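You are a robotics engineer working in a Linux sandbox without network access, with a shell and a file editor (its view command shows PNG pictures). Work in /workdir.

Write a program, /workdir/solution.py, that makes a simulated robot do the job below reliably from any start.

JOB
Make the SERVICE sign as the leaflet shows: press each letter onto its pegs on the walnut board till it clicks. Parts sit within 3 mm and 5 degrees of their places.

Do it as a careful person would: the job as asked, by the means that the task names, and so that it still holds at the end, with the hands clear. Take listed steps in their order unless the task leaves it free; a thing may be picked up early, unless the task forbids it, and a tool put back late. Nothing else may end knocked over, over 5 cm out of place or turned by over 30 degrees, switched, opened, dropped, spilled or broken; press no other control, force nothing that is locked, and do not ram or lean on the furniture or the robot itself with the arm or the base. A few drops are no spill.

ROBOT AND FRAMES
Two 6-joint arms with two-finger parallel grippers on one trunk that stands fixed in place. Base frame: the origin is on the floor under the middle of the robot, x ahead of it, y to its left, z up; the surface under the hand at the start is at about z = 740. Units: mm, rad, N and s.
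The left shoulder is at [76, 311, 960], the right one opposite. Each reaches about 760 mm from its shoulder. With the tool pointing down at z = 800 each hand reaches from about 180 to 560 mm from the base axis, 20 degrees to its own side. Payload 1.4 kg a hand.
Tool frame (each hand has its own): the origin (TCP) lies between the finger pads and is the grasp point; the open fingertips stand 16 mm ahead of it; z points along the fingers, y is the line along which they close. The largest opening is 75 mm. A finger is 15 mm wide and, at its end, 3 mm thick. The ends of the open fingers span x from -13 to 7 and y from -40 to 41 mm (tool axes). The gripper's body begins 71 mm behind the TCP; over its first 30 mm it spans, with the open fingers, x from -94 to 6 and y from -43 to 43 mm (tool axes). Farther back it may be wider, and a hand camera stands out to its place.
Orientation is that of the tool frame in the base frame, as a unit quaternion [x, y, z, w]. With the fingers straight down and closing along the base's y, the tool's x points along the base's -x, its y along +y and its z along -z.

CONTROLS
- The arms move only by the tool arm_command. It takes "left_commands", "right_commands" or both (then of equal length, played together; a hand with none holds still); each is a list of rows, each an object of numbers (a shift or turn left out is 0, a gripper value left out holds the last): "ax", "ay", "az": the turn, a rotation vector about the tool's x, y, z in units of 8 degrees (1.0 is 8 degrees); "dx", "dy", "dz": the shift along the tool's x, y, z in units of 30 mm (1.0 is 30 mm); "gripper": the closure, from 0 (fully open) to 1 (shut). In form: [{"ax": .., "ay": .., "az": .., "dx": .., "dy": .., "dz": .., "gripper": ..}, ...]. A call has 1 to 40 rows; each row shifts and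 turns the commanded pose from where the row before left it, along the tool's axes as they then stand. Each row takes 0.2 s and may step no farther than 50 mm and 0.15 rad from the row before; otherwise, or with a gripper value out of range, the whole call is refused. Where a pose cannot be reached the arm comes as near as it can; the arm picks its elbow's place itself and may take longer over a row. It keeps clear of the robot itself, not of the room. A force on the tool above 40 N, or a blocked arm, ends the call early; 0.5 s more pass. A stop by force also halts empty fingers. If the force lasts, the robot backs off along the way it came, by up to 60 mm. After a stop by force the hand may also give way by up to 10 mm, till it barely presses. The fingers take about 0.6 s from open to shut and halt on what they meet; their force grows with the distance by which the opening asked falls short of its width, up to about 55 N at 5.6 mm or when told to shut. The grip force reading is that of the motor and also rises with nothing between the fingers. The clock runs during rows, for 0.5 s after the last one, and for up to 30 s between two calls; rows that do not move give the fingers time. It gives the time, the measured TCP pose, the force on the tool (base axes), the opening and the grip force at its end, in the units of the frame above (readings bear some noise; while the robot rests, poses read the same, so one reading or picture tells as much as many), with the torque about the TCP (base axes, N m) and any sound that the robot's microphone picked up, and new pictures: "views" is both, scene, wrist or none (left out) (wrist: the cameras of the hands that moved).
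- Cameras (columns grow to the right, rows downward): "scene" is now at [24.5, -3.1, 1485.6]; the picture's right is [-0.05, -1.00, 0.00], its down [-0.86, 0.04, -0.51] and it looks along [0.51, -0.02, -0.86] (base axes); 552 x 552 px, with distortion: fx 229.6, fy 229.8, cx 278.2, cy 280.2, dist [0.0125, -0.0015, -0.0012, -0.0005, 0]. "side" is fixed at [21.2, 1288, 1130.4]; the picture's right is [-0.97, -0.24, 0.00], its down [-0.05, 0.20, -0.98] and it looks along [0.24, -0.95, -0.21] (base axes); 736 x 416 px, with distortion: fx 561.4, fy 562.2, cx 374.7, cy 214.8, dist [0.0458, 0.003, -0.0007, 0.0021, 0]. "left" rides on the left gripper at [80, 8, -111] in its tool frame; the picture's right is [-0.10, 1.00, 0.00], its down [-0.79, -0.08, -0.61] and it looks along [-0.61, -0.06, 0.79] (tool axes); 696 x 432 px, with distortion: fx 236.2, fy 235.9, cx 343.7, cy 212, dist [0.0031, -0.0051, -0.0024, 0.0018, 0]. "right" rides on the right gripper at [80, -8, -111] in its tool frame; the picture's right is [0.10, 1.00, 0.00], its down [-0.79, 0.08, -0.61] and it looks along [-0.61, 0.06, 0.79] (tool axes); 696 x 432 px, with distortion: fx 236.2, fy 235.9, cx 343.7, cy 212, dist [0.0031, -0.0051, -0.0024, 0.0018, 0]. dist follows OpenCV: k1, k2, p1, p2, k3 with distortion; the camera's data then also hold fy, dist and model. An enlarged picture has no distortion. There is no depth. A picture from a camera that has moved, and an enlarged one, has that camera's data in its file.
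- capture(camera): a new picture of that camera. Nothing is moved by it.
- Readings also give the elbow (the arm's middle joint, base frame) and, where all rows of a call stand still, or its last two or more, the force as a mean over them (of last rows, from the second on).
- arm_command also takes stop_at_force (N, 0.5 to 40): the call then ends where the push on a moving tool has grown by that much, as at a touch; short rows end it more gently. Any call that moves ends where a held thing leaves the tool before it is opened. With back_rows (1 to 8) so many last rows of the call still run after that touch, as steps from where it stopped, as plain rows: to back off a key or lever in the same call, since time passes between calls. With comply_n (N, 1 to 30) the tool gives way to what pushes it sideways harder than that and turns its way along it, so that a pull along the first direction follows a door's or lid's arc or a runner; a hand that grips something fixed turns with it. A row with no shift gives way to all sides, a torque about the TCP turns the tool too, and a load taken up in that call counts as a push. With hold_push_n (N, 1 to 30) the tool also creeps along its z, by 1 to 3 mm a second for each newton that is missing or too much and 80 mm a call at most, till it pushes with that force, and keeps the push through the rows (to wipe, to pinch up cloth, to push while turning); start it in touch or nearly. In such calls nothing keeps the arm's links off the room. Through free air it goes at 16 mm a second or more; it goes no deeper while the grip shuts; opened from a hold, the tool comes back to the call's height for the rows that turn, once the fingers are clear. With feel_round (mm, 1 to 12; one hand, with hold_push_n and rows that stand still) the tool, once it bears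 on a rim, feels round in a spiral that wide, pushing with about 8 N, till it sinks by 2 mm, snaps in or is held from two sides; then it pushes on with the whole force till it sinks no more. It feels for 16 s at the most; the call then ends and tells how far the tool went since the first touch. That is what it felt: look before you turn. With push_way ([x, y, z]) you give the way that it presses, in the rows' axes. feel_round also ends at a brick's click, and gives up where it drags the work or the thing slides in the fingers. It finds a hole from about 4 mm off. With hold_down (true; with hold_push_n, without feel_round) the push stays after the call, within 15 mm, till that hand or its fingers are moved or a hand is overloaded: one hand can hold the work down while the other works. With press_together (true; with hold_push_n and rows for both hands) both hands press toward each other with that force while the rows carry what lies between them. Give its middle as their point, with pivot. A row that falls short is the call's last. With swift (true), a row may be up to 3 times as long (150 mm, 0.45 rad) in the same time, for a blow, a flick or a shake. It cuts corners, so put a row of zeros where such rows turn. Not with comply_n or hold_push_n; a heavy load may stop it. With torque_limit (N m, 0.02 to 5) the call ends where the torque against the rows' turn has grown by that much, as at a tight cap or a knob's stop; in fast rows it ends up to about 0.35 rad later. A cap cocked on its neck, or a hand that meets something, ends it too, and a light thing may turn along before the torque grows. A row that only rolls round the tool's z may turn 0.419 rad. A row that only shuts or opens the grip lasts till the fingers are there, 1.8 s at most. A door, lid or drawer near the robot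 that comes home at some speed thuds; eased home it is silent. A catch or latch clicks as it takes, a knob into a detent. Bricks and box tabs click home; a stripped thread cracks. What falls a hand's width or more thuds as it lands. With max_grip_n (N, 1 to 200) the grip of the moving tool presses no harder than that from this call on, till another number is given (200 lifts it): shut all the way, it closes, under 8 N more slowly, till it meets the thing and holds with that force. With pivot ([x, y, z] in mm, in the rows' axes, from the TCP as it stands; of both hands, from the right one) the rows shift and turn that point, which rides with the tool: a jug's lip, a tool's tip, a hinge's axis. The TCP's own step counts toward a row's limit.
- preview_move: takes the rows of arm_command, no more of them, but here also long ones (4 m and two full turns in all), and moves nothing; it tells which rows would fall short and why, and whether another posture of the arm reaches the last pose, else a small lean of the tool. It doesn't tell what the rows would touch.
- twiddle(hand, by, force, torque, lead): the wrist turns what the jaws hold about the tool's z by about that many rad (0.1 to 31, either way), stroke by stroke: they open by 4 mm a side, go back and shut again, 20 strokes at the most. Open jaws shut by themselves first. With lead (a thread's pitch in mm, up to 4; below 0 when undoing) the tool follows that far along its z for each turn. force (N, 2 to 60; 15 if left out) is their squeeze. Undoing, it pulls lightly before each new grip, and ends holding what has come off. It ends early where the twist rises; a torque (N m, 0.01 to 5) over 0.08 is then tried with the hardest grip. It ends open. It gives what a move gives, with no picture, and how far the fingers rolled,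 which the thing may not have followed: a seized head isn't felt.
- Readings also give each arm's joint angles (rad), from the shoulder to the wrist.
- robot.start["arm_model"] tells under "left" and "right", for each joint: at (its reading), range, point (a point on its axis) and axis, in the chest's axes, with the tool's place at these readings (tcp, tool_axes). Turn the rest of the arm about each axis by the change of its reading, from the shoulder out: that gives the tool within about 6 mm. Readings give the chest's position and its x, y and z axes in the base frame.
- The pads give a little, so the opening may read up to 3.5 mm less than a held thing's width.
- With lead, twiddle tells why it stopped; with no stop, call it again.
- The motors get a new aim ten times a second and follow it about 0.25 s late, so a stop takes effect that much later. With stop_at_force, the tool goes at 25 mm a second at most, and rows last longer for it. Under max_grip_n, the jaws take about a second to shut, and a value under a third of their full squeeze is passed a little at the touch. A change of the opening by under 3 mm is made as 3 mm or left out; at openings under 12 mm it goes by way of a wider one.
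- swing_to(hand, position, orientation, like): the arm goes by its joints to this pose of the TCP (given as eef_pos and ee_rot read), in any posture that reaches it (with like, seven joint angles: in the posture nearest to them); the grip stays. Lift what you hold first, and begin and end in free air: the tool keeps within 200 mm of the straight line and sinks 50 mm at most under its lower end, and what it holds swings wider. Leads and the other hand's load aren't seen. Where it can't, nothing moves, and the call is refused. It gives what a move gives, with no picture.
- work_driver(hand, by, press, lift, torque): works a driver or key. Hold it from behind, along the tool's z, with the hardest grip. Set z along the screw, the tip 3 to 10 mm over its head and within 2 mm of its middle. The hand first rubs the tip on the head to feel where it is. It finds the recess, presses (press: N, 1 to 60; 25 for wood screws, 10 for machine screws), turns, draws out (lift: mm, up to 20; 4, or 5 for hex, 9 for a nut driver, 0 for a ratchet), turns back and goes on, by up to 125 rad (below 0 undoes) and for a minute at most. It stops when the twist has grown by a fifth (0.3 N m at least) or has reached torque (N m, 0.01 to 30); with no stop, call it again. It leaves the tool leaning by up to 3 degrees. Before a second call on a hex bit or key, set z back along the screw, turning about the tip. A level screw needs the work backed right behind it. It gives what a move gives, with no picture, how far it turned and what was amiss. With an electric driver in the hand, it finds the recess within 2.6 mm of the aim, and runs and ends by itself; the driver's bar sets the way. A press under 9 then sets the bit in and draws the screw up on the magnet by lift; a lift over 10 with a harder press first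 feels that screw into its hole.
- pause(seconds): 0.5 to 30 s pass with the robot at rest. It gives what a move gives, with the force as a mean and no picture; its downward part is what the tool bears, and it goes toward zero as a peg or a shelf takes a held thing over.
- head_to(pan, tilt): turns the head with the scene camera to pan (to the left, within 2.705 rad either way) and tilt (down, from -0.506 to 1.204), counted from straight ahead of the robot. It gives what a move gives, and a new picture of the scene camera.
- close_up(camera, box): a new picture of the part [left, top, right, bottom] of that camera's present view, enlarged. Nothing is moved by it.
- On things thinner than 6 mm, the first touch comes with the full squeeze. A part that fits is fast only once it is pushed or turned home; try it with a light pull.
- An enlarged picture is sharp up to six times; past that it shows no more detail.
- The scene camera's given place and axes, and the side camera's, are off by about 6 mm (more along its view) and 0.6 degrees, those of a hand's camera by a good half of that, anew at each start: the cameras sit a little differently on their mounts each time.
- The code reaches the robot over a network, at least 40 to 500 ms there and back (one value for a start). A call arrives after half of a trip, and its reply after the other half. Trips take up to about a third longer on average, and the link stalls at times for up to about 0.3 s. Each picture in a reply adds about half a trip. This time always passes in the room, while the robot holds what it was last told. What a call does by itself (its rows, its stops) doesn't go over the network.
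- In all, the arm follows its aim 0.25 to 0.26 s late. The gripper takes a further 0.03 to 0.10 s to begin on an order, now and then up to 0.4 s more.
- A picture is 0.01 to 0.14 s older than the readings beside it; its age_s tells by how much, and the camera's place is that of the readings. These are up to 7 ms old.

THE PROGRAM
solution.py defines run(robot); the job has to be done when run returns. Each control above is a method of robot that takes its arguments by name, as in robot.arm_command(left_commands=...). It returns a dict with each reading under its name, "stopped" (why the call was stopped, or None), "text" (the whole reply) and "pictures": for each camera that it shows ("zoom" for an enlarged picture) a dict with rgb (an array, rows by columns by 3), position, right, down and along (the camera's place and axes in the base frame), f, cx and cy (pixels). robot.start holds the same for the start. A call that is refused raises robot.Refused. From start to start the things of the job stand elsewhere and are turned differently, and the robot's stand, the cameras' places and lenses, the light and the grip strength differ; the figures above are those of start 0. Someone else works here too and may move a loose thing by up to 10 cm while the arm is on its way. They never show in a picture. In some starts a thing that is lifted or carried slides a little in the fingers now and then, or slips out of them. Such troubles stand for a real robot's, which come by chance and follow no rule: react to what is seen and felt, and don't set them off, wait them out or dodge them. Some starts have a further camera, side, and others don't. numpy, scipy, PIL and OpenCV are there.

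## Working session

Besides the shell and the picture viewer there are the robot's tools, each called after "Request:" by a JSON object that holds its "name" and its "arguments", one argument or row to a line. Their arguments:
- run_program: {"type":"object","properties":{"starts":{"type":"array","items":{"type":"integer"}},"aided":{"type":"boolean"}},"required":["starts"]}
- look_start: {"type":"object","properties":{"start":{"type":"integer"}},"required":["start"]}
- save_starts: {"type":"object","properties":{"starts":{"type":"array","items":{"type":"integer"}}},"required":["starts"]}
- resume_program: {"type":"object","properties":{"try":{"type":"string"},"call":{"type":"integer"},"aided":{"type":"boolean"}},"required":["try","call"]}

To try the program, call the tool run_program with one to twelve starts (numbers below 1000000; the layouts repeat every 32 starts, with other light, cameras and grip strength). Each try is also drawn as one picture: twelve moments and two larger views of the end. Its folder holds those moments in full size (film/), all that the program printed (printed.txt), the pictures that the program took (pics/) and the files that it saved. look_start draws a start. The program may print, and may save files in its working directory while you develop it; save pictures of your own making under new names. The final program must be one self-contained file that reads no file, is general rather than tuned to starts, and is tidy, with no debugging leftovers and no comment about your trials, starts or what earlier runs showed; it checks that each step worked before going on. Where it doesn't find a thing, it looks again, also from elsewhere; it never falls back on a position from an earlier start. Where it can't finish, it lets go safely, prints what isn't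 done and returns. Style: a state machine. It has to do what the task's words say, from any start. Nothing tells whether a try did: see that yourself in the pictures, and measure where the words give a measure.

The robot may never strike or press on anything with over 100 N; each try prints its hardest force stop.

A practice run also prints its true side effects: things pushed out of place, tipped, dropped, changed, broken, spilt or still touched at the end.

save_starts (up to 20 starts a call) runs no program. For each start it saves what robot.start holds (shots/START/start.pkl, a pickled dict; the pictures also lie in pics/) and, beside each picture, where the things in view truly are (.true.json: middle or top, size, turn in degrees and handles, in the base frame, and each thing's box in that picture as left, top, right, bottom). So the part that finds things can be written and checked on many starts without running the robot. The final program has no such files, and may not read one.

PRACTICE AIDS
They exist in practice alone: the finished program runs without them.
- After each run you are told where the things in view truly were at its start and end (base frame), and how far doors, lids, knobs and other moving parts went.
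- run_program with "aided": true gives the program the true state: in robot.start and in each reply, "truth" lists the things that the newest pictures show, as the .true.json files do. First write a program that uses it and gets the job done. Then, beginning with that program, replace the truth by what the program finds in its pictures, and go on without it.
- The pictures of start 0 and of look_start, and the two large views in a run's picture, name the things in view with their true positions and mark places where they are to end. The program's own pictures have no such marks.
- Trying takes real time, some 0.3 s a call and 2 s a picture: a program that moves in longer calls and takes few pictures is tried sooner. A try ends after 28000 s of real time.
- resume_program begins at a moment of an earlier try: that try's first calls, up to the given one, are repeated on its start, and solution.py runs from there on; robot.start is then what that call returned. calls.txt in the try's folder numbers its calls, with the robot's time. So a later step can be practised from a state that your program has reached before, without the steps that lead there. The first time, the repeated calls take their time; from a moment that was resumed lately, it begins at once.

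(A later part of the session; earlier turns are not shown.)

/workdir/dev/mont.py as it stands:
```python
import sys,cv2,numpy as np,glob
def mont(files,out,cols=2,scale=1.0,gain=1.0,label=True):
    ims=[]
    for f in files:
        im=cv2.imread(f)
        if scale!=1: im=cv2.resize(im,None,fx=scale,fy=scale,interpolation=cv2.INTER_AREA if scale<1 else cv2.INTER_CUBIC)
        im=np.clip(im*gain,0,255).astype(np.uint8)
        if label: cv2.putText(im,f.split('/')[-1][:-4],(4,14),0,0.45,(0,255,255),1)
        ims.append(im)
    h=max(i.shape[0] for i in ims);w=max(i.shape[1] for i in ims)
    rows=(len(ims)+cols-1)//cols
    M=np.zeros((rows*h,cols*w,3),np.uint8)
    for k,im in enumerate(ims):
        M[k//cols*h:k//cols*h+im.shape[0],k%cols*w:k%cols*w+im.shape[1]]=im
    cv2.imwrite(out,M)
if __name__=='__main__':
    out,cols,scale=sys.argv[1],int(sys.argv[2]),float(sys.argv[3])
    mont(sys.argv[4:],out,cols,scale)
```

```bash
cd /workdir; sed -n 1,330p src/p8*
```

```text
# ---------------------------------------------------------------- the job

def note(*a):
    pass


ON_TABLE = (1e3, 1e3, 0.3, 0.003, 0.003, 10)


class Job:
    """The state machine. Each state does one step, checks it and returns the next state."""
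    MOST_VISITS = 24  # to any one state, for any one place
    MOST_DOUBTS = 3   # times that the work goes back to an earlier place

    def __init__(self, robot):
        self.robot, self.sounds = robot, set()
        self.arms = [Arm(robot, side, self.sounds) for side in SIDES]
        self.board = self.head_mount = self.leaflet = self.spots = None
        self.letters = []   # the loose ones
        self.filled = set()  # the places that have a letter on their pegs
        self.place = 0      # the place being worked on; the letters before it are fast
        self.arm = self.letter = self.leg = self.pitches = None
        self.visits, self.failures = Counter(), []
        self.calibrated = self.searched = False
        self.firm_presses = self.retreats = self.doubts = 0

    def step(self, state):
        self.visits[state.__name__] += 1
        if self.visits[state.__name__] > self.MOST_VISITS:
            state = self.finish
        try:
            return state()
        except (Setback, self.robot.Refused) as trouble:
            print(f'{state.__name__}: {trouble}')
            return None if state == self.finish else self.recover

    def go_to_place(self, index):
        self.sounds.discard('snap')
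        self.place, self.visits, self.failures, self.firm_presses = index, Counter(), [], 0

    # -- what the states know

    @property
    def goal(self):
        return self.board @ seat(self.place)

    @property
    def seated(self):
        return [Letter(WORD[i], self.board @ seat(i)) for i in sorted(self.filled)]

    @property
    def lacking(self):
        """The names of the sign's letters that have not been found."""
        return list(Counter(WORD) - Counter(one.name for one in self.others(None)))

    def others(self, letter):
        return [one for one in self.letters + self.seated if one is not letter]

    def room(self, without=None):
        boxes = [STAND] + [letter.box for letter in self.others(without)]
        if self.board is not None:
            boxes += [(self.board @ shift(*middle), half) for middle, half in BOARD_BOXES]
        if self.leaflet is not None:
            boxes.append((self.leaflet @ shift(LEAFLET_HALF[0] - 6), LEAFLET_HALF + (0, 15, 10)))
        return Room(boxes)

    def off_board(self, frame):
        """How far this frame's origin is outside the board's outline."""
        return (np.abs((inverse(self.board) @ frame)[:2, 3]) - BOARD_HALF[:2]).max()

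    def on_pegs(self):
        turns = (0, np.pi) if self.letter.kind in SYMMETRIC else (0,)
        steps = (offset(self.goal, self.letter.frame @ pose(about(2, angle))) for angle in turns)
        return not self.letter.turned and any(
            np.hypot(*step[:2]) < 2.5 and step[2] < CATCH + 2.5 and np.linalg.norm(step[3:]) < 0.07 for step in steps)

    def can_take(self, tool, opening, hover):
        """Whether the working hand can get to this pose from above."""
        clear = self.room(self.letter).admits(self.arm, tool, opening, hover, 1.5)
        return clear and self.arm.joints_for(np.array([tool, raised(tool, hover)]))[1].min() > 1.5

    def free_spots(self, letter):
        """Points of the table that have room for the letter, and how much."""
        gaps = self.room(letter).gaps(self.spots + 14 * UP)
        return self.spots[gaps > 56], gaps[gaps > 56]

    def stages(self, letter):
        """Frames at which the letter could be set down, and a cost for each."""
        spots, gaps = self.free_spots(letter)
        spots = spots + letter.shape.thickness * UP
        detour = np.linalg.norm(spots - (letter.middle + self.goal[:3, 3]) / 2, axis=1)
        edge = np.exp((250 - spots[:, 0]) / 30) + np.exp((np.abs(spots[:, 1]) - 600) / 60)
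        costs = 0.5 * np.exp((56 - gaps) / 20) + detour / 2500 + 0.4 * edge
        yaws = radians(np.arange(0, 360, 22.5))
        return pose(about(2, yaws), spots[:, None]).reshape(-1, 4, 4), np.repeat(costs, len(yaws))

    def legs(self, letter, rough):
        """Ways to begin with the letter, None for those that lead nowhere; rough grips are a last resort."""
        room = self.room(letter)
        pinch = letter.standing and plan_pinch(self.arms, room, letter, self.failures)
        if pinch:
            yield pinch
            return
        for angle in (0, np.pi) if letter.kind in SYMMETRIC else (0,):
            variant = replace(letter, frame=letter.frame @ pose(about(2, angle)))
            planner = Planner(self.arms, room, variant, self.goal, self.failures)
            if rough:
                planner.add_rough_holds()
            yield planner.first_leg(*self.stages(letter))

    def grounded(self, tool):
        """This pose of the tool, at the height where the held letter or a fingertip meets the table."""
        letter = apply(tool @ self.arm.held, self.letter.shape.corners)
        fingers = apply(tool, np.vstack(finger_corners(self.arm.opening)))
        return raised(tool, TABLE_Z - min(letter[:, 2].min(), fingers[:, 2].min() - 1))

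    # -- moves that the states share

    def travel(self, arm, target, opening=None):
        """Move a hand through free air, with the letter if it holds one."""
        if arm.adrift:
            arm.anchor()
        carrying = arm.held is not None
        load = np.zeros((0, 3))
        if carrying:
            corners = self.letter.shape.corners
            load = apply(arm.held, np.vstack([corners, corners - (0, 0, SLIDE)]))
        room = self.room(self.letter if carrying else None)
        path = free_path(arm, room, target, max(opening or 0, arm.opening), load)
        note('travel', arm.side, target[:3, 3], len(path))
        arm.follow(arm.reading_for(path), opening)
        arm.settle(target, 4, 2)

    def park(self, arms):
        for arm in arms:
            if distance(arm.tool, arm.home)[0] > 40:
                self.travel(arm, arm.home, OPEN)

    def bring(self, arm, target):
        """Make this the working hand, and bring it there open, with the other one out of the way."""
        self.arm = arm
        self.park([other for other in self.arms if other is not arm])
        self.travel(arm, target, OPEN)

    def let_go(self, opening, height):
        self.arm.held = None
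        self.arm.grip(opening)
        self.arm.move(raised(self.arm.tool, height), stride=12)

    # -- looks that the states share

    def head_views(self, pan):
        """The head camera's picture of the table, and close-ups of its left, middle and right."""
        whole = View(self.robot.head_to(pan=pan, tilt=1.05)['pictures']['scene'])
        corners = lattice([170, 830], [-660, 660]).reshape(-1, 3) + (0, 0, TABLE_Z)
        pixels = whole.pixels(apply(inverse(whole.pose), corners))
        low, high = pixels.min(0), pixels.max(0)
        size = max(high[1] - low[1], (high[0] - low[0] + 80) / 3)
        top, views = (low[1] + high[1] - size) / 2, [whole]
        for left in np.linspace(low[0], high[0] - size, 3):
            box = np.clip([left, top, left + size, top + size], 0, np.tile(whole.size, 2)).astype(int)
            views.append(View(self.robot.close_up(camera='scene', box=box.tolist())['pictures']['zoom']))
        if self.board is None:
            self.board, self.head_mount = measure_board(views)
        for view in views:
            view.pose = view.pose @ self.head_mount
        if self.leaflet is None:
            self.leaflet = find_leaflet(Chart(views, *AREA, TABLE_Z))
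        return [self.without_leaflet(view) for view in views]

    def without_leaflet(self, view):
        """The view, which from now on ignores the leaflet with its printed letters."""
        if self.leaflet is not None:
            corners = np.array(list(product([0], (-1, 1), (-1, 1)))) * (LEAFLET_HALF + (0, 10, 0))
            view.hide(apply(inverse(view.pose) @ self.leaflet, corners))
        return view

    def all_views(self):
        """The head camera's pictures of the table, and then each hand camera's from several places."""
        self.park(self.arms)
        yield self.head_views(0.0)
        for arm, (x, y) in product(self.arms, ((290, 110), (300, 440), (480, 450), (490, 130))):
            point = np.array([x, SIDES[arm.side] * y, TABLE_Z + 130])
            target = pose(about(2, bearing(arm, point)) @ about(1, (290 - x) / 700) @ DOWN, point)
            if arm.joints_for(target)[1] > 5 and self.room().clearance(arm, target, OPEN) > 5:
                self.bring(arm, target)
                yield [self.without_leaflet(arm.picture())]

    def flat_letters(self, views):
        """The letters that lie flat on the table in these pictures, and spare ones that may be covered now."""
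        chart = Chart([view.without(self.seated) for view in views], *AREA, TABLE_Z + 19)
        letters = [one for one in find_letters(chart) if self.off_board(one.frame) > 5]
        for letter in letters:
            letter.frame = level(letter.frame, TABLE_Z + letter.shape.thickness)
        return letters + [one for one in self.letters if one.name not in WORD + [new.name for new in letters]]

    def guesses(self, views):
        """Lacking letters that these pictures seem to show, each with the letter that it was taken for, if any."""
        chart = Chart(views, *AREA, TABLE_Z + 25)
        blobs = Chart([view.without(self.others(None)) for view in views], *AREA, TABLE_Z + 25).blobs()
        blobs = blobs[(self.room().gaps(blobs + 30 * UP) > 0) & (blobs[:, 0] < 780)][:7]
        note('blobs', blobs[:, :2].tolist())
        for point, mistaken in [(blob, None) for blob in blobs] + [(one.centre, one) for one in self.letters]:
            for name in self.lacking:
                if chart.seen[chart.cell(point)] and not (mistaken and name in (mistaken.name, 'I')):
                    guess = find_tumbled(chart.view_at(point), point, name, self.others(mistaken))
                    if guess:
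                        yield guess, mistaken

    def examine(self, guess, mistaken):
        """Look closely at a letter that may lie any way up. If it is there, it replaces the mistaken one."""
        note('GUESS', guess.kind, guess.centre, guess.frame[:3, 2], mistaken and mistaken.kind)
        self.bring(*vantage(self.arms, self.room(), guess))
        view = self.arm.picture(guess.centre + np.array(list(product((-55, 55), repeat=3))), 0)
        if mistaken not in (None, guess) and find_again(view.without(self.others(mistaken)), mistaken, 10):
            return False
        letter = find_tumbled(self.without_leaflet(view), guess.centre, guess.name, self.others(mistaken))
        if letter:
            real = [one for one in self.letters if one is not mistaken and not letter.passes_for(one)]
            self.letter, self.letters = letter, real + [letter]
            letter.face_down = lies_face_down(self.sight_letter(8), letter)
            note('EXAMINED', letter.kind, letter.centre, letter.frame[:3, 2], letter.face_down)
        return letter is not None

    def sight_board(self, arm, view, slack, most=np.inf):
        """Measure the board in a hand camera's picture, which tells where that hand truly is.
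        A hand that seems more than most (mm) off its readings may still be swinging."""
        result = track_board(view, inverse(view.pose) @ self.board, self.filled, slack)
        note('board', round(result.share, 2), offset(self.board, view.pose @ result.frame) * DEG)
        if result.share < 0.5 or distance(view.pose, self.board @ inverse(result.frame))[0] > most:
            return False
        arm.learn(result, self.board, np.r_[[0.05] * 3, [1e-4] * 3])
        view.pose = arm.tool @ arm.mount
        return True

    def picture_round(self, frame):
        """A close-up of the letter at this frame; on the board, with a good stretch of that too."""
        corners = apply(frame, self.letter.shape.corners)
        if self.off_board(frame) > 5:
            return self.arm.picture(corners, 26)
        along = (inverse(self.board) @ frame)[0, 3]
        stretch = apply(self.board, lattice((along - 75, along + 75), (-60, 60)).reshape(-1, 3))
        return self.arm.picture(np.vstack([corners, stretch]), 6)

    def sight_letter(self, slack):
        """Measure the letter, which should lie within slack (mm) of where it is believed to; returns the picture."""
        arm, letter = self.arm, self.letter
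        view = self.picture_round(letter.frame)
        found = find_again(view.without(self.others(letter)), letter, slack)
        if found is None:
            raise Setback(f'the {letter.kind} is not where it was')
        letter.kind, result = found
        letter.frame = view.pose @ result.frame
        flat = level(letter.frame, TABLE_Z + letter.shape.thickness)
        if tilt_of(letter.frame) < 0.1 and abs(letter.middle[2] - flat[2, 3]) < 12 and self.off_board(flat) > 5:
            letter.frame = level(arm.learn(result, flat, ON_TABLE), flat[2, 3])
            view.pose = arm.tool @ arm.mount
        elif self.off_board(flat) < 5:
            view.hide(apply(result.frame, letter.shape.corners))
            self.sight_board(arm, view, 8)
            letter.frame = view.pose @ result.frame
        return view

    def sight_held(self):
        """Measure how the letter sits in the fingers. Returns the picture with the letter masked, or None."""
        arm, shape = self.arm, self.letter.shape
        view = self.picture_round(arm.tool @ arm.held)
        expected, heading = inverse(arm.mount) @ arm.held, about(2, radians(self.leg.hold.grip.degrees))
        for steps in (grid_steps((3, 1), (4, 1), (6, 2), yaw=(0.06, 0.03)),
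                      grid_steps((4, 2), (18, 2), (18, 3), roll=(0.56, 0.08), yaw=(0.1, 0.1)),
                      grid_steps((14, 2), (14, 2), (4, 4), yaw=(0.7, 0.05))):
            steps = (steps.reshape(-1, 3) @ heading.T).reshape(-1, 6)
            result = track_letter(view, expected, shape.edges, steps, (5, 8, 8, 0.2, 0.2, 0.2))
            note('held', round(result.share, 2), round(STENCILS.likeness(view, result.frame, self.letter.kind), 2), offset(expected, result.frame) * DEG)
            if result.share > 0.7:
                arm.held = arm.mount @ result.frame
                view.hide(apply(result.frame, shape.corners))
                return view
        return None

    def sight_both(self, slack):
        """Measure the held letter against the board, in one picture."""
        for slack, most in ((slack, slack), (16, np.inf)):
            view = self.sight_held()
            if view is not None and self.sight_board(self.arm, view, slack, most):
                note('  letter vs home', offset(self.goal, self.arm.tool @ self.arm.held) * DEG)
                return
            self.arm.wait(1.5)
        raise Setback(f'the {self.letter.kind} and the board are not both seen')

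    # -- the states

    def survey(self):
        """With the arms out of the way, map the table with the head camera."""
        self.park(self.arms)
        views = self.head_views(0.0 if self.board is not None else 0.2 * (self.visits['survey'] % 3 - 1))
        self.letters, self.searched = self.flat_letters(views), False
        self.spots = find_spots(Chart(views, *AREA, TABLE_Z), self.letters)
        note('survey', self.board[:3, 3], [(one.kind, one.middle.round().tolist()) for one in self.letters])
        return self.choose if self.calibrated else self.calibrate

    def calibrate(self):
        """Let each hand look at its fingers and, from three sides, at the board."""
        for arm in self.arms:
            side, slack, fingers_found = SIDES[arm.side], 30, False
            for back, y, heading, pitch in ((95, 230, -15, 0), (105, 90, 30, 15), (15, 170, -70, 5)):
                lean = about(2, radians(side * heading)) @ about(1, -radians(pitch)) @ DOWN
                target = pose(lean, (self.board[0, 3] - back, side * y, BOARD_Z + 110))
                if arm.joints_for(target)[1] > 5:
                    self.travel(arm, target, OPEN)
                    fingers_found = fingers_found or arm.find_fingers()
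                    slack = 12 if self.sight_board(arm, arm.picture(), slack) else slack
            note('errors', fingers_found, arm.mount[:3, 3], np.degrees(arm.errors[:6]), arm.errors[6:9], np.degrees(arm.errors[9:12]))
            if slack > 12:
                raise Setback(f'the {arm.side} hand does not see the board')
            self.park([arm])
        self.calibrated = True
        return self.choose

    def search(self):
        """Look for the letters that the head camera has not found lying flat on the table."""
        self.searched = True
        for views in self.all_views():
            for guess, mistaken in self.guesses(views):
                if self.examine(guess, mistaken) and not self.lacking:
                    return self.choose
        return self.choose

    def choose(self):
        """Choose the letter for the next place, and how to pick it up."""
```

```bash
cd /workdir; sed -n 330,620p src/p8*; cat dev/t_log.py
```

```text
        """Choose the letter for the next place, and how to pick it up."""
        if 'pop' in self.sounds and self.doubts < self.MOST_DOUBTS:
            print('A letter came loose; going over them all again.')
            self.sounds.discard('pop')
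            self.doubts += 1
            self.go_to_place(0)
        if self.place == len(PLACES):
            return self.review
        if self.lacking and not self.searched:
            return self.search
        if self.place in self.filled:
            return self.revisit
        letters = [one for one in self.letters if one.name == WORD[self.place]]
        letters = [one for one in letters if one.tilted or self.off_board(one.frame) < 30] or letters
        if not letters:
            return self.survey if self.visits['search'] < 3 else self.finish
        for rough in (False, True):
            plans = [(leg, letter) for letter in letters for leg in self.legs(letter, rough) if leg]
            if any(leg.cost < 5 for leg, _ in plans):
                break
        if not plans:
            self.letter = letters[self.visits['drag'] % len(letters)]
            return self.drag if self.visits['drag'] < 6 else self.finish
        self.leg, letter = min(plans, key=lambda plan: plan[0].cost)
        self.arm, self.letter = self.leg.hold.arm, self.leg.letter
        self.letters[self.letters.index(letter)] = self.letter
        note('PLAN', self.letter.kind, self.letter.middle, round(self.leg.cost, 2), self.arm.side, self.leg.hold.grip, self.leg.hold.flipped, self.leg.hold.pitch, None if self.leg.stage is None else (self.leg.stage[:2, 3], round(np.degrees(yaw_of(self.leg.stage)))))
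        return self.approach

    def drag(self):
        """Slide a letter that no hand can grip towards a handier place."""
        letter = self.letter
        self.bring(*vantage(self.arms, self.room(), letter))
        self.sight_letter(24)
        arm, hook, way = plan_drag(self.arms, self.room(letter), letter, self.free_spots(letter)[0])
        note('DRAG', letter.kind, letter.middle, arm.side, apply(hook, np.array([(6, 0, 16)])), np.degrees(np.arccos(-hook[2, 2])), way, arm.joints_for(letter.frame @ hook)[1])
        self.bring(arm, raised(letter.frame @ hook, HOVER))
        self.sight_letter(16)
        target = letter.frame @ hook
        if not self.can_take(target, 0, HOVER):
            return self.choose
        arm.move(raised(target, 20), 0)
        arm.settle(raised(target, 14), 1.2, 6)
        if arm.sink(target, 1.0) > 6:
            raise Setback(f'the fingers do not get down behind the {letter.kind}')
        for share in eased(10):
            arm.move(shift(*share * way) @ target, stride=6)
            note('   drag', (arm.tool - shift(*share * way) @ target)[:3, 3], arm.force)
        arm.move(raised(arm.tool, HOVER), stride=12)
        return self.survey

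    def approach(self):
        """Bring the hand over the letter and see how it lies."""
        arm, letter, hold = self.arm, self.letter, self.leg.hold
        believed = letter.kind, letter.turned
        self.bring(arm, raised(letter.frame @ hold.tool, HOVER))
        try:
            view = self.sight_letter(24)
        except Setback:
            if not self.examine(letter, letter):
                raise
            self.failures.append(hold)
            return self.choose
        if not letter.tilted:
            letter.face_down = lies_face_down(view, letter)
        if self.on_pegs():
            return self.inspect
        if believed != (letter.kind, letter.turned):
            return self.choose
        if not self.can_take(raised(letter.frame @ hold.tool, 1), hold.grip.opening, HOVER):
            return self.choose
        self.pitches = None
        if letter.turned and letter.name == 'I' and hold.grip.style == 'tight' and self.leg.stage is None:
            seen = inverse(view.pose) @ letter.box[0]
            near = seen @ pose(about(1, np.sign(inverse(seen)[0, 3]) * np.pi / 2)) @ shift(z=letter.shape.half[0])
            towards = letter.face_down or shows_holes(view, near, 'I')
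            self.pitches = TURN_OVER if towards else TURN_OVER[::-1]
            hold.tool = hold.grip.tool(letter.shape.thickness, hold.flipped, self.pitches[0])
            self.travel(arm, raised(letter.frame @ hold.tool, 30))
        return self.grasp

    def grasp(self):
        """Lower the fingers beside the letter, shut them and lift."""
        arm, letter, hold, grip = self.arm, self.letter, self.leg.hold, self.leg.hold.grip
        self.failures.append(hold)
        across = (letter.frame @ hold.tool)[:3, 1]
        over, way = letter.shape.thickness + 4 + 4 * letter.tilted, UP - across[2] * across
        arm.move(raised(letter.frame @ hold.tool, over, way), grip.opening)
        arm.settle(raised(letter.frame @ hold.tool, over, way), 2)
        self.sight_letter(8)
        target = letter.frame @ hold.tool
        narrow = grip.opening - grip.width < 12
        arm.settle(raised(target, over - 2, way), 0.8 if narrow else 2, 6)
        if arm.sink(target, 1.0, stride=3 if narrow else 5, way=way) > 5:
            raise Setback(f'the fingers do not get down beside the {letter.kind}')
        held = inverse(arm.tool) @ letter.frame
        held[1, 3] = inverse(hold.tool)[1, 3]
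        arm.grip(0)
        note('shut', arm.opening, arm.reply[arm.side + '_grasp_force'], offset(target, arm.tool) * DEG)
        if not (EMPTY if grip.style == 'rough' else grip.width - 4.5) < arm.opening < grip.width + 2.5:
            self.let_go(grip.opening, HOVER)
            raise Setback(f'the fingers did not close on the {letter.kind}')
        self.failures.pop()
        arm.held, self.firm_presses = held, 0
        self.sounds.discard('snap')
        if self.pitches:
            return self.turn_over
        arm.move(raised(target, HOVER))
        arm.settle(raised(target, HOVER), 4, 2)
        if self.leg.stage is not None:
            return self.set_down
        return self.tip_over if letter.turned or grip.style == 'pinch' else self.align

    def turn_over(self):
        """Tip the I, held by its ends, most of a quarter turn, and let it settle on its next side."""
        arm, letter = self.arm, self.letter
        start, middle = raised(arm.tool, 12), shift(*(arm.held @ shift(z=-letter.shape.half[2]))[:3, 3])
        angles = radians(self.pitches[0] - self.pitches[1]) * eased(18)
        tools = start @ middle @ pose(about(1, angles)) @ inverse(middle)
        arm.move(start)
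        arm.follow(arm.reading_for(tools))
        target = self.grounded(tools[-1])
        arm.settle(raised(target, 7), 2)
        arm.sink(raised(target, -1), 1.0, 2)
        note('turned', arm.opening, offset(target, arm.tool) * DEG)
        letter.kind, letter.face_down = 'lying I' if letter.kind == 'I' else 'I', False
        letter.frame = pose(letter.frame[:3, :3], (*(arm.tool @ middle)[:2, 3], TABLE_Z + letter.shape.thickness))
        self.let_go(OPEN, HOVER)
        return self.choose

    def tip_over(self):
        """Hold the letter over a free place with its face as far up as it will go, and let it sink onto its back."""
        arm, letter, opening = self.arm, self.letter, self.leg.hold.grip.opening
        target = plan_tip(arm, self.room(letter), letter, opening, *self.free_spots(letter))
        note('TIP', target[:3, 3], target[:3, 2], 'face', (target @ arm.held)[:3, 2], 'foot', apply(target @ arm.held, letter.shape.solid)[:, 2].min(), np.degrees(arm.joints_for(target)[0]))
        self.travel(arm, raised(target, 35))
        arm.move(raised(target, 10))
        arm.sink(target, 1.0, 2)
        arm.held = None
        arm.grip(opening)
        arm.move(arm.tool @ shift(z=-WITHDRAW), stride=8)
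        arm.move(raised(arm.tool, HOVER))
        return self.survey

    def unload(self):
        """Find a free place on the table for a letter that cannot go where it was meant to."""
        arm, hold = self.arm, self.leg.hold
        if hold.grip.style == 'pinch':
            return self.tip_over
        stages, costs = self.stages(self.letter)
        tools = stages @ hold.tool
        costs += reach_cost(arm, tools, HOVER) + np.linalg.norm(tools - arm.tool, axis=(1, 2)) / 500
        for k in np.argsort(costs)[:400]:
            if self.can_take(tools[k], hold.grip.opening, HOVER):
                self.leg.stage = stages[k]
                return self.set_down
        return self.finish

    def set_down(self):
        """Set the letter on the table, for a better hold or for the other hand."""
        arm, letter, hold, stage = self.arm, self.letter, self.leg.hold, self.leg.stage
        self.travel(arm, raised(stage @ hold.tool, HOVER))
        seen = self.sight_held() is not None
        target = self.grounded(stage @ inverse(arm.held))
        if not self.can_take(raised(target, 3), hold.grip.opening, HOVER):
            target = self.grounded(stage @ hold.tool)
        arm.move(raised(target, 9 if seen else 40))
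        if arm.sink(raised(target, -3), 1.0, 2, 3 if seen else 5) > 11 and self.visits['unload'] % 3 < 2:
            self.spots = self.spots[np.linalg.norm((self.spots - stage[:3, 3])[:, :2], axis=1) > 110]
            raise Setback(f'the {letter.kind} does not get down to the table')
        letter.frame = level(arm.tool @ arm.held, stage[2, 3])
        self.let_go(min(arm.opening + 2 * hold.grip.gap, OPEN), HOVER)
        return self.choose

    def align(self):
        """Carry the letter over its place and line it up above the pegs."""
        self.travel(self.arm, raised(self.goal @ inverse(self.arm.held), 36))
        self.sight_both(10)
        return self.insert

    def insert(self):
        """Lower the letter onto its pegs and let go of it."""
        arm = self.arm
        for _ in range(4):
            if not self.can_take(raised(self.goal @ inverse(arm.held), 4), arm.opening + 6, 30):
                break
            arm.move(raised(self.goal @ inverse(arm.held), 14), stride=10)
            arm.settle(raised(self.goal @ inverse(arm.held), 13), 1.5)
            self.sight_both(6)
            arm.settle(raised(self.goal @ inverse(arm.held), 11), 0.8)
            if arm.sink(self.goal @ inverse(arm.held), CATCH + 1, 5) < 4.2:
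                self.letter.frame = raised(self.goal, CATCH)
                self.let_go(self.leg.hold.grip.width + 9, 32)
                return self.inspect
        self.failures.append(self.leg.hold)
        raise Setback(f'the {self.letter.kind} does not go onto its pegs')

    def revisit(self):
        """Bring a hand over a letter that was put on its pegs earlier, to inspect and press it anew."""
        arm = min(self.arms, key=lambda arm: np.linalg.norm(arm.kin.base - self.goal[:3, 3]))
        self.letter = Letter(WORD[self.place], self.goal)
        self.letters.append(self.letter)
        self.filled.remove(self.place)
        self.bring(arm, raised(press_pose(arm, self.room(), self.goal, self.letter.kind)[0], 35))
        return self.inspect

    def inspect(self):
        """See whether the letter is on its pegs. It is fast once it has clicked, or gives no more under full force."""
        self.sight_letter(8)
        note('INSPECT', self.letter.kind, offset(self.goal, self.letter.frame) * DEG, 'snap' in self.sounds)
        if not self.on_pegs():
            return self.choose
        if 'snap' not in self.sounds and self.firm_presses < 3:
            return self.press
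        self.letters.remove(self.letter)
        self.filled.add(self.place)
        self.go_to_place(self.place + 1)
        return self.choose

    def press(self):
        """Press the letter with the fingertips till it clicks."""
        arm, view_from = self.arm, self.arm.tool
        target, tip, opening = press_pose(arm, self.room(), raised(self.goal, CATCH), self.letter.kind)
        note('press pose', np.degrees(np.arccos(-target[2, 2])), distance(arm.tool, target))
        self.travel(arm, raised(target, 16), opening)
        arm.move(raised(target, 6), stride=10)
        arm.sink(raised(target, -2), 1.0, 2)
        self.firm_presses += arm.press(tip)
        arm.move(raised(target, 18), stride=12)
        self.travel(arm, view_from, OPEN)
        return self.inspect

    def review(self):
        """With the hands away, see with the head camera that every letter is still in its place."""
        self.park(self.arms)
        whole = View(self.robot.head_to(pan=0.0, tilt=1.05)['pictures']['scene'])
        corners = apply(inverse(whole.pose @ self.head_mount) @ self.board, lattice((-240, 240), (-70, 70)).reshape(-1, 3))
        view = View(self.robot.close_up(camera='scene', box=whole.box(corners, 6))['pictures']['zoom'])
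        board = track_board(view, inverse(view.pose @ self.head_mount) @ self.board, self.filled, 8).frame
        for index, (kind, _, _) in enumerate(PLACES):
            result = fit(view, board @ seat(index), SHAPES[kind].edges, LYING, 3.0)
            apart, twist = distance(board @ seat(index), result.frame)
            note('review', kind, round(result.share, 2), round(apart, 1), round(np.degrees(twist), 1))
            if (result.share < 0.6 or apart > 3 or twist > 0.08) and self.doubts < self.MOST_DOUBTS:
                print(f'The {kind} does not look right; going over it again.')
                self.doubts += 1
                self.go_to_place(index)
                return self.choose
        return self.finish

    def recover(self):
        """After a setback: get the hands clear, then put down what they hold or look at the table again."""
        for arm in self.arms:
            if arm.held is not None:
                arm.wait(0.6)
            rise = TABLE_Z + 75 - arm.tool[2, 3]
            if rise > 8 or self.room().clearance(arm, arm.tool, arm.opening) < 0:
                ways = np.array([shift(out, 0, max(rise, 15)) @ arm.tool for out in (0, 25, -25, 50)])
                room = np.minimum(self.room().clearance(arm, ways, arm.opening), arm.joints_for(ways)[1])
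                ranked = np.argsort(-np.minimum(room, 3), kind='stable')
                self.retreats += 1
                arm.move(ways[ranked[(self.retreats - 1) // 2 % len(ways)]], stride=12)
                self.retreats = 0
        return self.unload if any(arm.held is not None for arm in self.arms) else self.survey

    def finish(self):
        """Lay down a letter that is still in the hand, and take the hands away."""
        if self.arm and self.arm.held is not None:
            self.arm.sink(self.grounded(self.arm.tool), 1.0, 2, 6)
            self.let_go(self.leg.hold.grip.opening, HOVER)
        self.park(self.arms)


def run(robot):
    job = Job(robot)
    state = job.survey
    while state:
        state = job.step(state)
    missing = WORD[job.place:]
    print(f"Not done: {', '.join(missing)} not pressed on." if missing else 'Done: the sign reads SERVICE.')

import pickle, time, traceback, io
DEG=np.r_[1,1,1,57.3,57.3,57.3]
np.set_printoptions(precision=2,suppress=True,linewidth=200)
NC=[0]; T0=[0]; RESUME=None; RESUME_STATE=None; BASE={}
import builtins
_NF=[None]
def note(*a):
    if _NF[0] is None: _NF[0]=open('notes.txt','w')
    builtins.print(f'[{NC[0]} {T0[0]:.0f}s]',*a,file=_NF[0],flush=True)
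def print(*a): note('!!',*a)
class Spy:
    def __init__(s,r): s.r=r; s.start=r.start; s.Refused=r.Refused; s.log=[]
    def __getattr__(s,n):
        def f(**k):
            out=getattr(s.r,n)(**k); NC[0]+=1; T0[0]=out.get('t',T0[0])
            s.log.append((NC[0],n,k,{a:b for a,b in out.items() if a!='pictures'},{c:{a:b for a,b in p.items() if a!='rgb'} for c,p in out.get('pictures',{}).items()}))
            if n=='arm_command':
                extra=[l for l in out['text'].split('\n') if l.strip() and not l.startswith(('left_','right_','t:','chest','head','left joints','right joints'))]
                if out['stopped'] or extra: note('   >>',out['stopped'],extra)
            return out
        return f
class _P(pickle.Pickler):
    def persistent_id(s,o):
        if isinstance(o,Spy): return 'robot'
        if isinstance(o,type) and o.__name__ in globals() and globals()[o.__name__] is o and o.__module__==Job.__module__: return 'cls:'+('JOB' if issubclass(o,Job) else o.__name__)
        if isinstance(o,np.ndarray) and o.size>100000: return 'big'
        if isinstance(o,dict) and 'pictures' in o: return ('reply',{a:b for a,b in o.items() if a!='pictures'})
def _load(path,spy):
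    class U(pickle.Unpickler):
        def persistent_load(s,i):
            if i=='robot': return spy
            if i=='big': return None
            if isinstance(i,tuple): return i[1]
            return globals()[i[4:]]
    return U(open(path,'rb')).load()
def run(robot):
    spy=Spy(robot)
    if RESUME:
        job,name,NC[0]=_load(RESUME,spy); fresh=JOB.__new__(JOB)
        for k,v in BASE.items(): job.__dict__.setdefault(k,v)
        state=getattr(job,RESUME_STATE or name)
    else:
        job=JOB(spy); state=job.first if hasattr(job,'first') else job.survey
    try:
        while state:
            f=open(f'ck_{NC[0]}_{state.__name__}.pkl','wb'); _P(f).dump((job,state.__name__,NC[0])); f.close()
            state=job.step(state) if hasattr(job,'step') else state()
    except Exception: print(traceback.format_exc())
    builtins.print('placed',job.place); note('END placed',job.place)
    pickle.dump(spy.log,open('log.pkl','wb'))

JOB=Job
```

```bash
cd /workdir; ls runs | tail -40 | tr '\n' ' '; echo; for d in runs/043*; do echo "== $d"; grep -E "INSPECT I|!!" $d/notes.txt | cut -c1-170; done
```

```text
037_start113 037_start114 037_start115 037_start116 037_start117 037_start118 037_start119 037_start155 037_start187 038_start81 038_start83 038_start85 039_start1 039_start2 039_start3 039_start5 040_start1 040_start2 040_start3 040_start5 041_start0 041_start4 041_start6 041_start7 042_start0 042_start10 042_start7 042_start9 043_start10 043_start114 043_start120 043_start121 043_start122 043_start124 043_start125 043_start126 043_start127 043_start128 043_start129 043_start130 
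== runs/043_start10
[60 137s] !! align: left arm: the letter slipped out
[78 168s] !! grasp: left arm: the letter slipped out
[351 619s] INSPECT I [-0.36  0.63  0.31  0.24 -0.19 -0.52] False
[364 637s] INSPECT I [-0.09  0.55 -1.15  0.48 -0.32 -0.29] True
== runs/043_start114
[26 73s] !! approach: the S is not where it was
[236 358s] !! insert: right arm: it fell short
[363 532s] INSPECT I [-0.06 -0.16  1.76 -0.47  2.04 -0.58] False
[502 743s] INSPECT I [-0.34 -1.96  2.53 -0.65  0.04 -0.41] False
[516 760s] INSPECT I [ 0.22  1.19 -1.64  0.83  0.07 -0.37] True
== runs/043_start120
[26 70s] !! approach: the S is not where it was
[243 343s] !! grasp: the fingers do not get down beside the lying I
[303 427s] INSPECT I [-0.11 -0.51  1.14  0.05 -0.52  0.43] False
[318 445s] INSPECT I [-0.06 -0.12 -0.19  0.11 -0.43  0.39] True
== runs/043_start121
[341 475s] INSPECT I [-0.11  0.18  0.42  0.31 -0.13 -0.24] False
[355 491s] INSPECT I [ 0.09 -0.45  0.9  -0.79  0.92  0.13] True
[410 572s] !! set_down: left arm: the letter slipped out
== runs/043_start122
[75 135s] !! grasp: the E is not where it was
[194 331s] !! align: left arm: the letter slipped out
[212 363s] !! grasp: left arm: the letter slipped out
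[503 780s] INSPECT I [ 0.03 -0.08  0.58  0.19 -0.44  0.44] False
[518 800s] INSPECT I [-0.14  0.48 -0.87  0.27 -0.31  0.48] True
== runs/043_start124
[357 544s] INSPECT I [ 0.18 -0.06  0.63  0.08  0.4  -0.36] False
[371 559s] INSPECT I [-0.04  0.08 -0.38  0.1   0.96 -0.56] True
== runs/043_start125
[293 454s] !! approach: the lying I is not where it was
[412 638s] INSPECT I [ 0.19  0.33  0.3   0.19  0.14 -0.17] False
[426 656s] INSPECT I [-0.16  0.24 -0.9   0.19  0.03  0.25] True
== runs/043_start126
[168 336s] !! approach: the R is not where it was
[401 729s] INSPECT I [ 0.2  -0.53  1.36 -0.29  0.9   0.16] False
[413 746s] INSPECT I [ 0.37 -2.56  3.   -1.85  0.56  0.17] True
[416 749s] INSPECT I [ 0.06 -0.21  0.19 -0.13  1.33 -0.08] True
== runs/043_start127
[274 413s] INSPECT I [ 0.2   0.57  0.73  0.01  0.62 -0.05] False
[288 431s] INSPECT I [ 0.08  0.21 -0.6   0.1   0.4  -0.06] True
== runs/043_start128
[319 547s] INSPECT I [ 0.13  0.45  0.46  0.29 -0.44 -0.24] False
[332 565s] INSPECT I [-0.14  0.21 -0.88  0.39 -0.43 -0.23] True
== runs/043_start129
[26 75s] !! approach: the S is not where it was
[264 419s] INSPECT I [ 0.24  0.3   0.83 -0.01  0.56 -0.13] False
[276 435s] INSPECT I [-0.05  0.08 -0.51  0.14  0.54 -0.21] True
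== runs/043_start130
[26 79s] !! approach: the S is not where it was
[414 686s] INSPECT I [ 0.09  1.69 -0.75  0.77  0.35  0.22] False
[427 705s] INSPECT I [ 0.32  1.87 -2.09  0.8   0.26  0.01] True
```

```bash
cd /workdir; cat dev/look.py; cat dev/summ.py; cat dev/show.sh
```

```text
__name__='x'
exec(open('dev/reshape.py').read())
sys.path.append('/workdir/dev')
from mont import mont
def files(run,calls):
    P=pictures(run); return [P[c]['file'] for c in calls]
def replay_view(run,n):
    """picture n with the arm's pose at that time (calibration of the latest checkpoint)"""
    P=pictures(run); job,name,_=load_job(run,n-1)
    L=pickle.load(open(f'runs/{run}/log.pkl','rb'))
    arm=job.arm
    arm.reply=[o for k,_,_,o,_ in L if k<=n and 'left_eef_pos' in o][-1]
    v=view_of(P[n]); v.pose=arm.tool@arm.mount
    for finger in finger_corners(arm.opening): v.hide(apply(inverse(arm.mount),finger))
    return job,v
def overlay(v,frames,shape):
    im=np.ascontiguousarray(np.clip(v.rgb[...,::-1]*1.3+v.hidden[...,None]*(40,0,0),0,255).astype(np.uint8))
    for F,c in zip(frames,[(0,0,255),(0,255,0),(255,100,0)]): draw(v,F,shape.edges(inverse(F)[:3,3]),im,c)
    return im
import sys,glob,re
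for d in sorted(sum((glob.glob(f'/workdir/runs/{a}*') for a in sys.argv[1:]),[]),key=lambda d:(d.split('_start')[0],int(d.split('_start')[1]))):
    try: L=open(d+'/notes.txt').read().split('\n')
    except OSError: continue
    out=[]
    for l in L:
        m=re.match(r'\[(\d+) (\d+)s\] (.*)',l)
        if not m: 
            if 'Error' in l: out.append('<<'+l+'>>')
            continue
        n,t,x=m.groups()
        if x.startswith('PLAN'):
            w=x.replace('lying I','i').replace('back of ','b').split(); out.append(w[1]+('l' if ' left ' in x else 'r')+('R' if 'rough' in x else 'P' if 'pinch' in x else '')+('' if x.endswith('None') else '>'))
        elif x.startswith('!!'): out.append(f'<{n} {x[3:].replace("the held thing left the tool","LEFT").replace("the letter slipped out","SLIP").replace("the ","")[:70]}>')
        elif x.startswith('DROP'): out.append('['+x.split()[2 if x.split()[1]!='lying' else 3].upper()+']')
        elif x.startswith('DRAG'): out.append('drag')
        elif x.startswith('TIP'): out.append('tip')
        elif x.startswith('EXAMINED'): out.append('x')
        elif x.startswith('press pose'): out.append('p')
        elif x.startswith('NO SNAP'): out.append('NOSNAP')
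        elif x.startswith('END'): out.append(f'END{x[-1]} {n}c {t}s')
    print(d.split('/')[-1],' '.join(out))
#!/bin/sh
# run first last
awk -v a=$2 -v b=$3 '{n=substr($1,2)+0} n>=a&&n<=b' /workdir/runs/$1/notes.txt | grep -v "${4:-travel}" | sed 's/Grip(//; s/ \+/ /g; s/ [0-9]*s\]/]/' | cut -c1-170
```

```bash
cd /workdir; cat dev/reshape.py | head -60; cat dev/lib.py | head -60; grep -l "INSPECT I" runs/03[2-9]*/notes.txt runs/04*/notes.txt | wc -l; du -sh runs; df -h /workdir | tail -1
```

```text
exec(open('dev/lib.py').read())
import re
exec(open('dev/t_log.py').read().split('def run(')[0].replace('def note','def _note').replace('def print','def _print'))
def note(*a): pass
def load_job(run,call):
    f=max((f for f in glob.glob(f'runs/{run}/ck_*.pkl') if int(f.split('ck_')[1].split('_')[0])<=call),key=lambda f:(int(f.split('ck_')[1].split('_')[0]),os.path.getmtime(f)))
    return _load(f,None)
JOB=Job
def seated_views(run):
    P=pictures(run)
    for l in open(f'runs/{run}/notes.txt'):
        m=re.match(r'\[(\d+) \d+s\] INSPECT (\w).*True',l)
        if not m: continue
        n=int(m.group(1)); job,name,_=_load(f'runs/{run}/ck_{n-1}_inspect.pkl',None)
        arm=job.arm; v=view_of(P[n]); v.pose=arm.tool@arm.mount
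        for finger in finger_corners(arm.opening): v.hide(apply(inverse(arm.mount),finger))
        keep=v.hidden.copy(); shape=SHAPES[m.group(2)]
        v.hide(apply(inverse(v.pose)@job.goal,shape.corners))
        b=track_board(v,inverse(v.pose)@job.board,job.place,8); v.hidden=keep
        yield m.group(2),v,b.frame@seat(job.place),b.share,P[n]['file']
if __name__=='__main__':
    data={}
    for run in [d.split('/')[-1] for a in sys.argv[1:] for d in glob.glob(f'runs/{a}*')]:
        for kind,v,F,share,f in seated_views(run):
            g=lattice(np.arange(-34,34,0.125),np.arange(42,-42,-0.125)); px=v.pixels(apply(F,g))
            data.setdefault(kind,[]).append((v.sample(v.rgb,px),v.shows(px),F,v,share))
    tiles=[]
    for kind,items in data.items():
        ims=np.array([i[0]/np.percentile(i[0][i[1]],90) for i in items]); w=np.array([i[1] for i in items])[...,None]
        im=np.uint8(np.clip((ims*w).sum(0)/np.maximum(w.sum(0),1)*220,0,255))[...,::-1].copy()
        for x,y,_ in SHAPES[kind].rim.points: cv2.circle(im,(int((x+34)*8*16),int((42-y)*8*16)),24,(0,0,255),-1,cv2.LINE_AA,4)
        tiles.append(im); print(kind,len(items),[round(i[4],2) for i in items])
    cv2.imwrite('view/shapes.png',np.vstack([np.hstack(tiles[:3]),np.hstack(tiles[3:6])]))
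import glob,pickle,time,sys
for f in sorted(glob.glob('/workdir/src/p*.py')): exec(compile(open(f).read(),f,'exec'))
np.set_printoptions(precision=2,suppress=True,linewidth=200)
import os
from PIL import Image
DEG=np.r_[1,1,1,57.3,57.3,57.3]
def pictures(run):
    """call number -> picture dict"""
    L=pickle.load(open(f'/workdir/runs/{run}/log.pkl','rb'))
    files=[f for f in sorted(glob.glob(f'/workdir/runs/{run}/pics/*.png'),key=lambda f:int(os.path.basename(f).split('_')[0])) if not os.path.basename(f).startswith('000_')]
    items=[(n,p) for n,_,_,_,ps in L for p in ps.values()]
    return {n:dict(p,file=f) for (n,p),f in zip(items[::-1],files[::-1])}
def view_of(p): return View(dict(p,rgb=np.array(Image.open(p['file']).convert('RGB'))))
def draw(view,frame,edges,im=None,col=(0,0,255)):
    im=np.ascontiguousarray(view.rgb[...,::-1].astype(np.uint8)) if im is None else im
    for u,v in view.pixels(apply(frame,edges.points)): cv2.circle(im,(int(u*16),int(v*16)),16,col,-1,cv2.LINE_AA,4)
    return im
50
6.2G	runs
/dev/vda        252G  8.1G   74G  10% /
```

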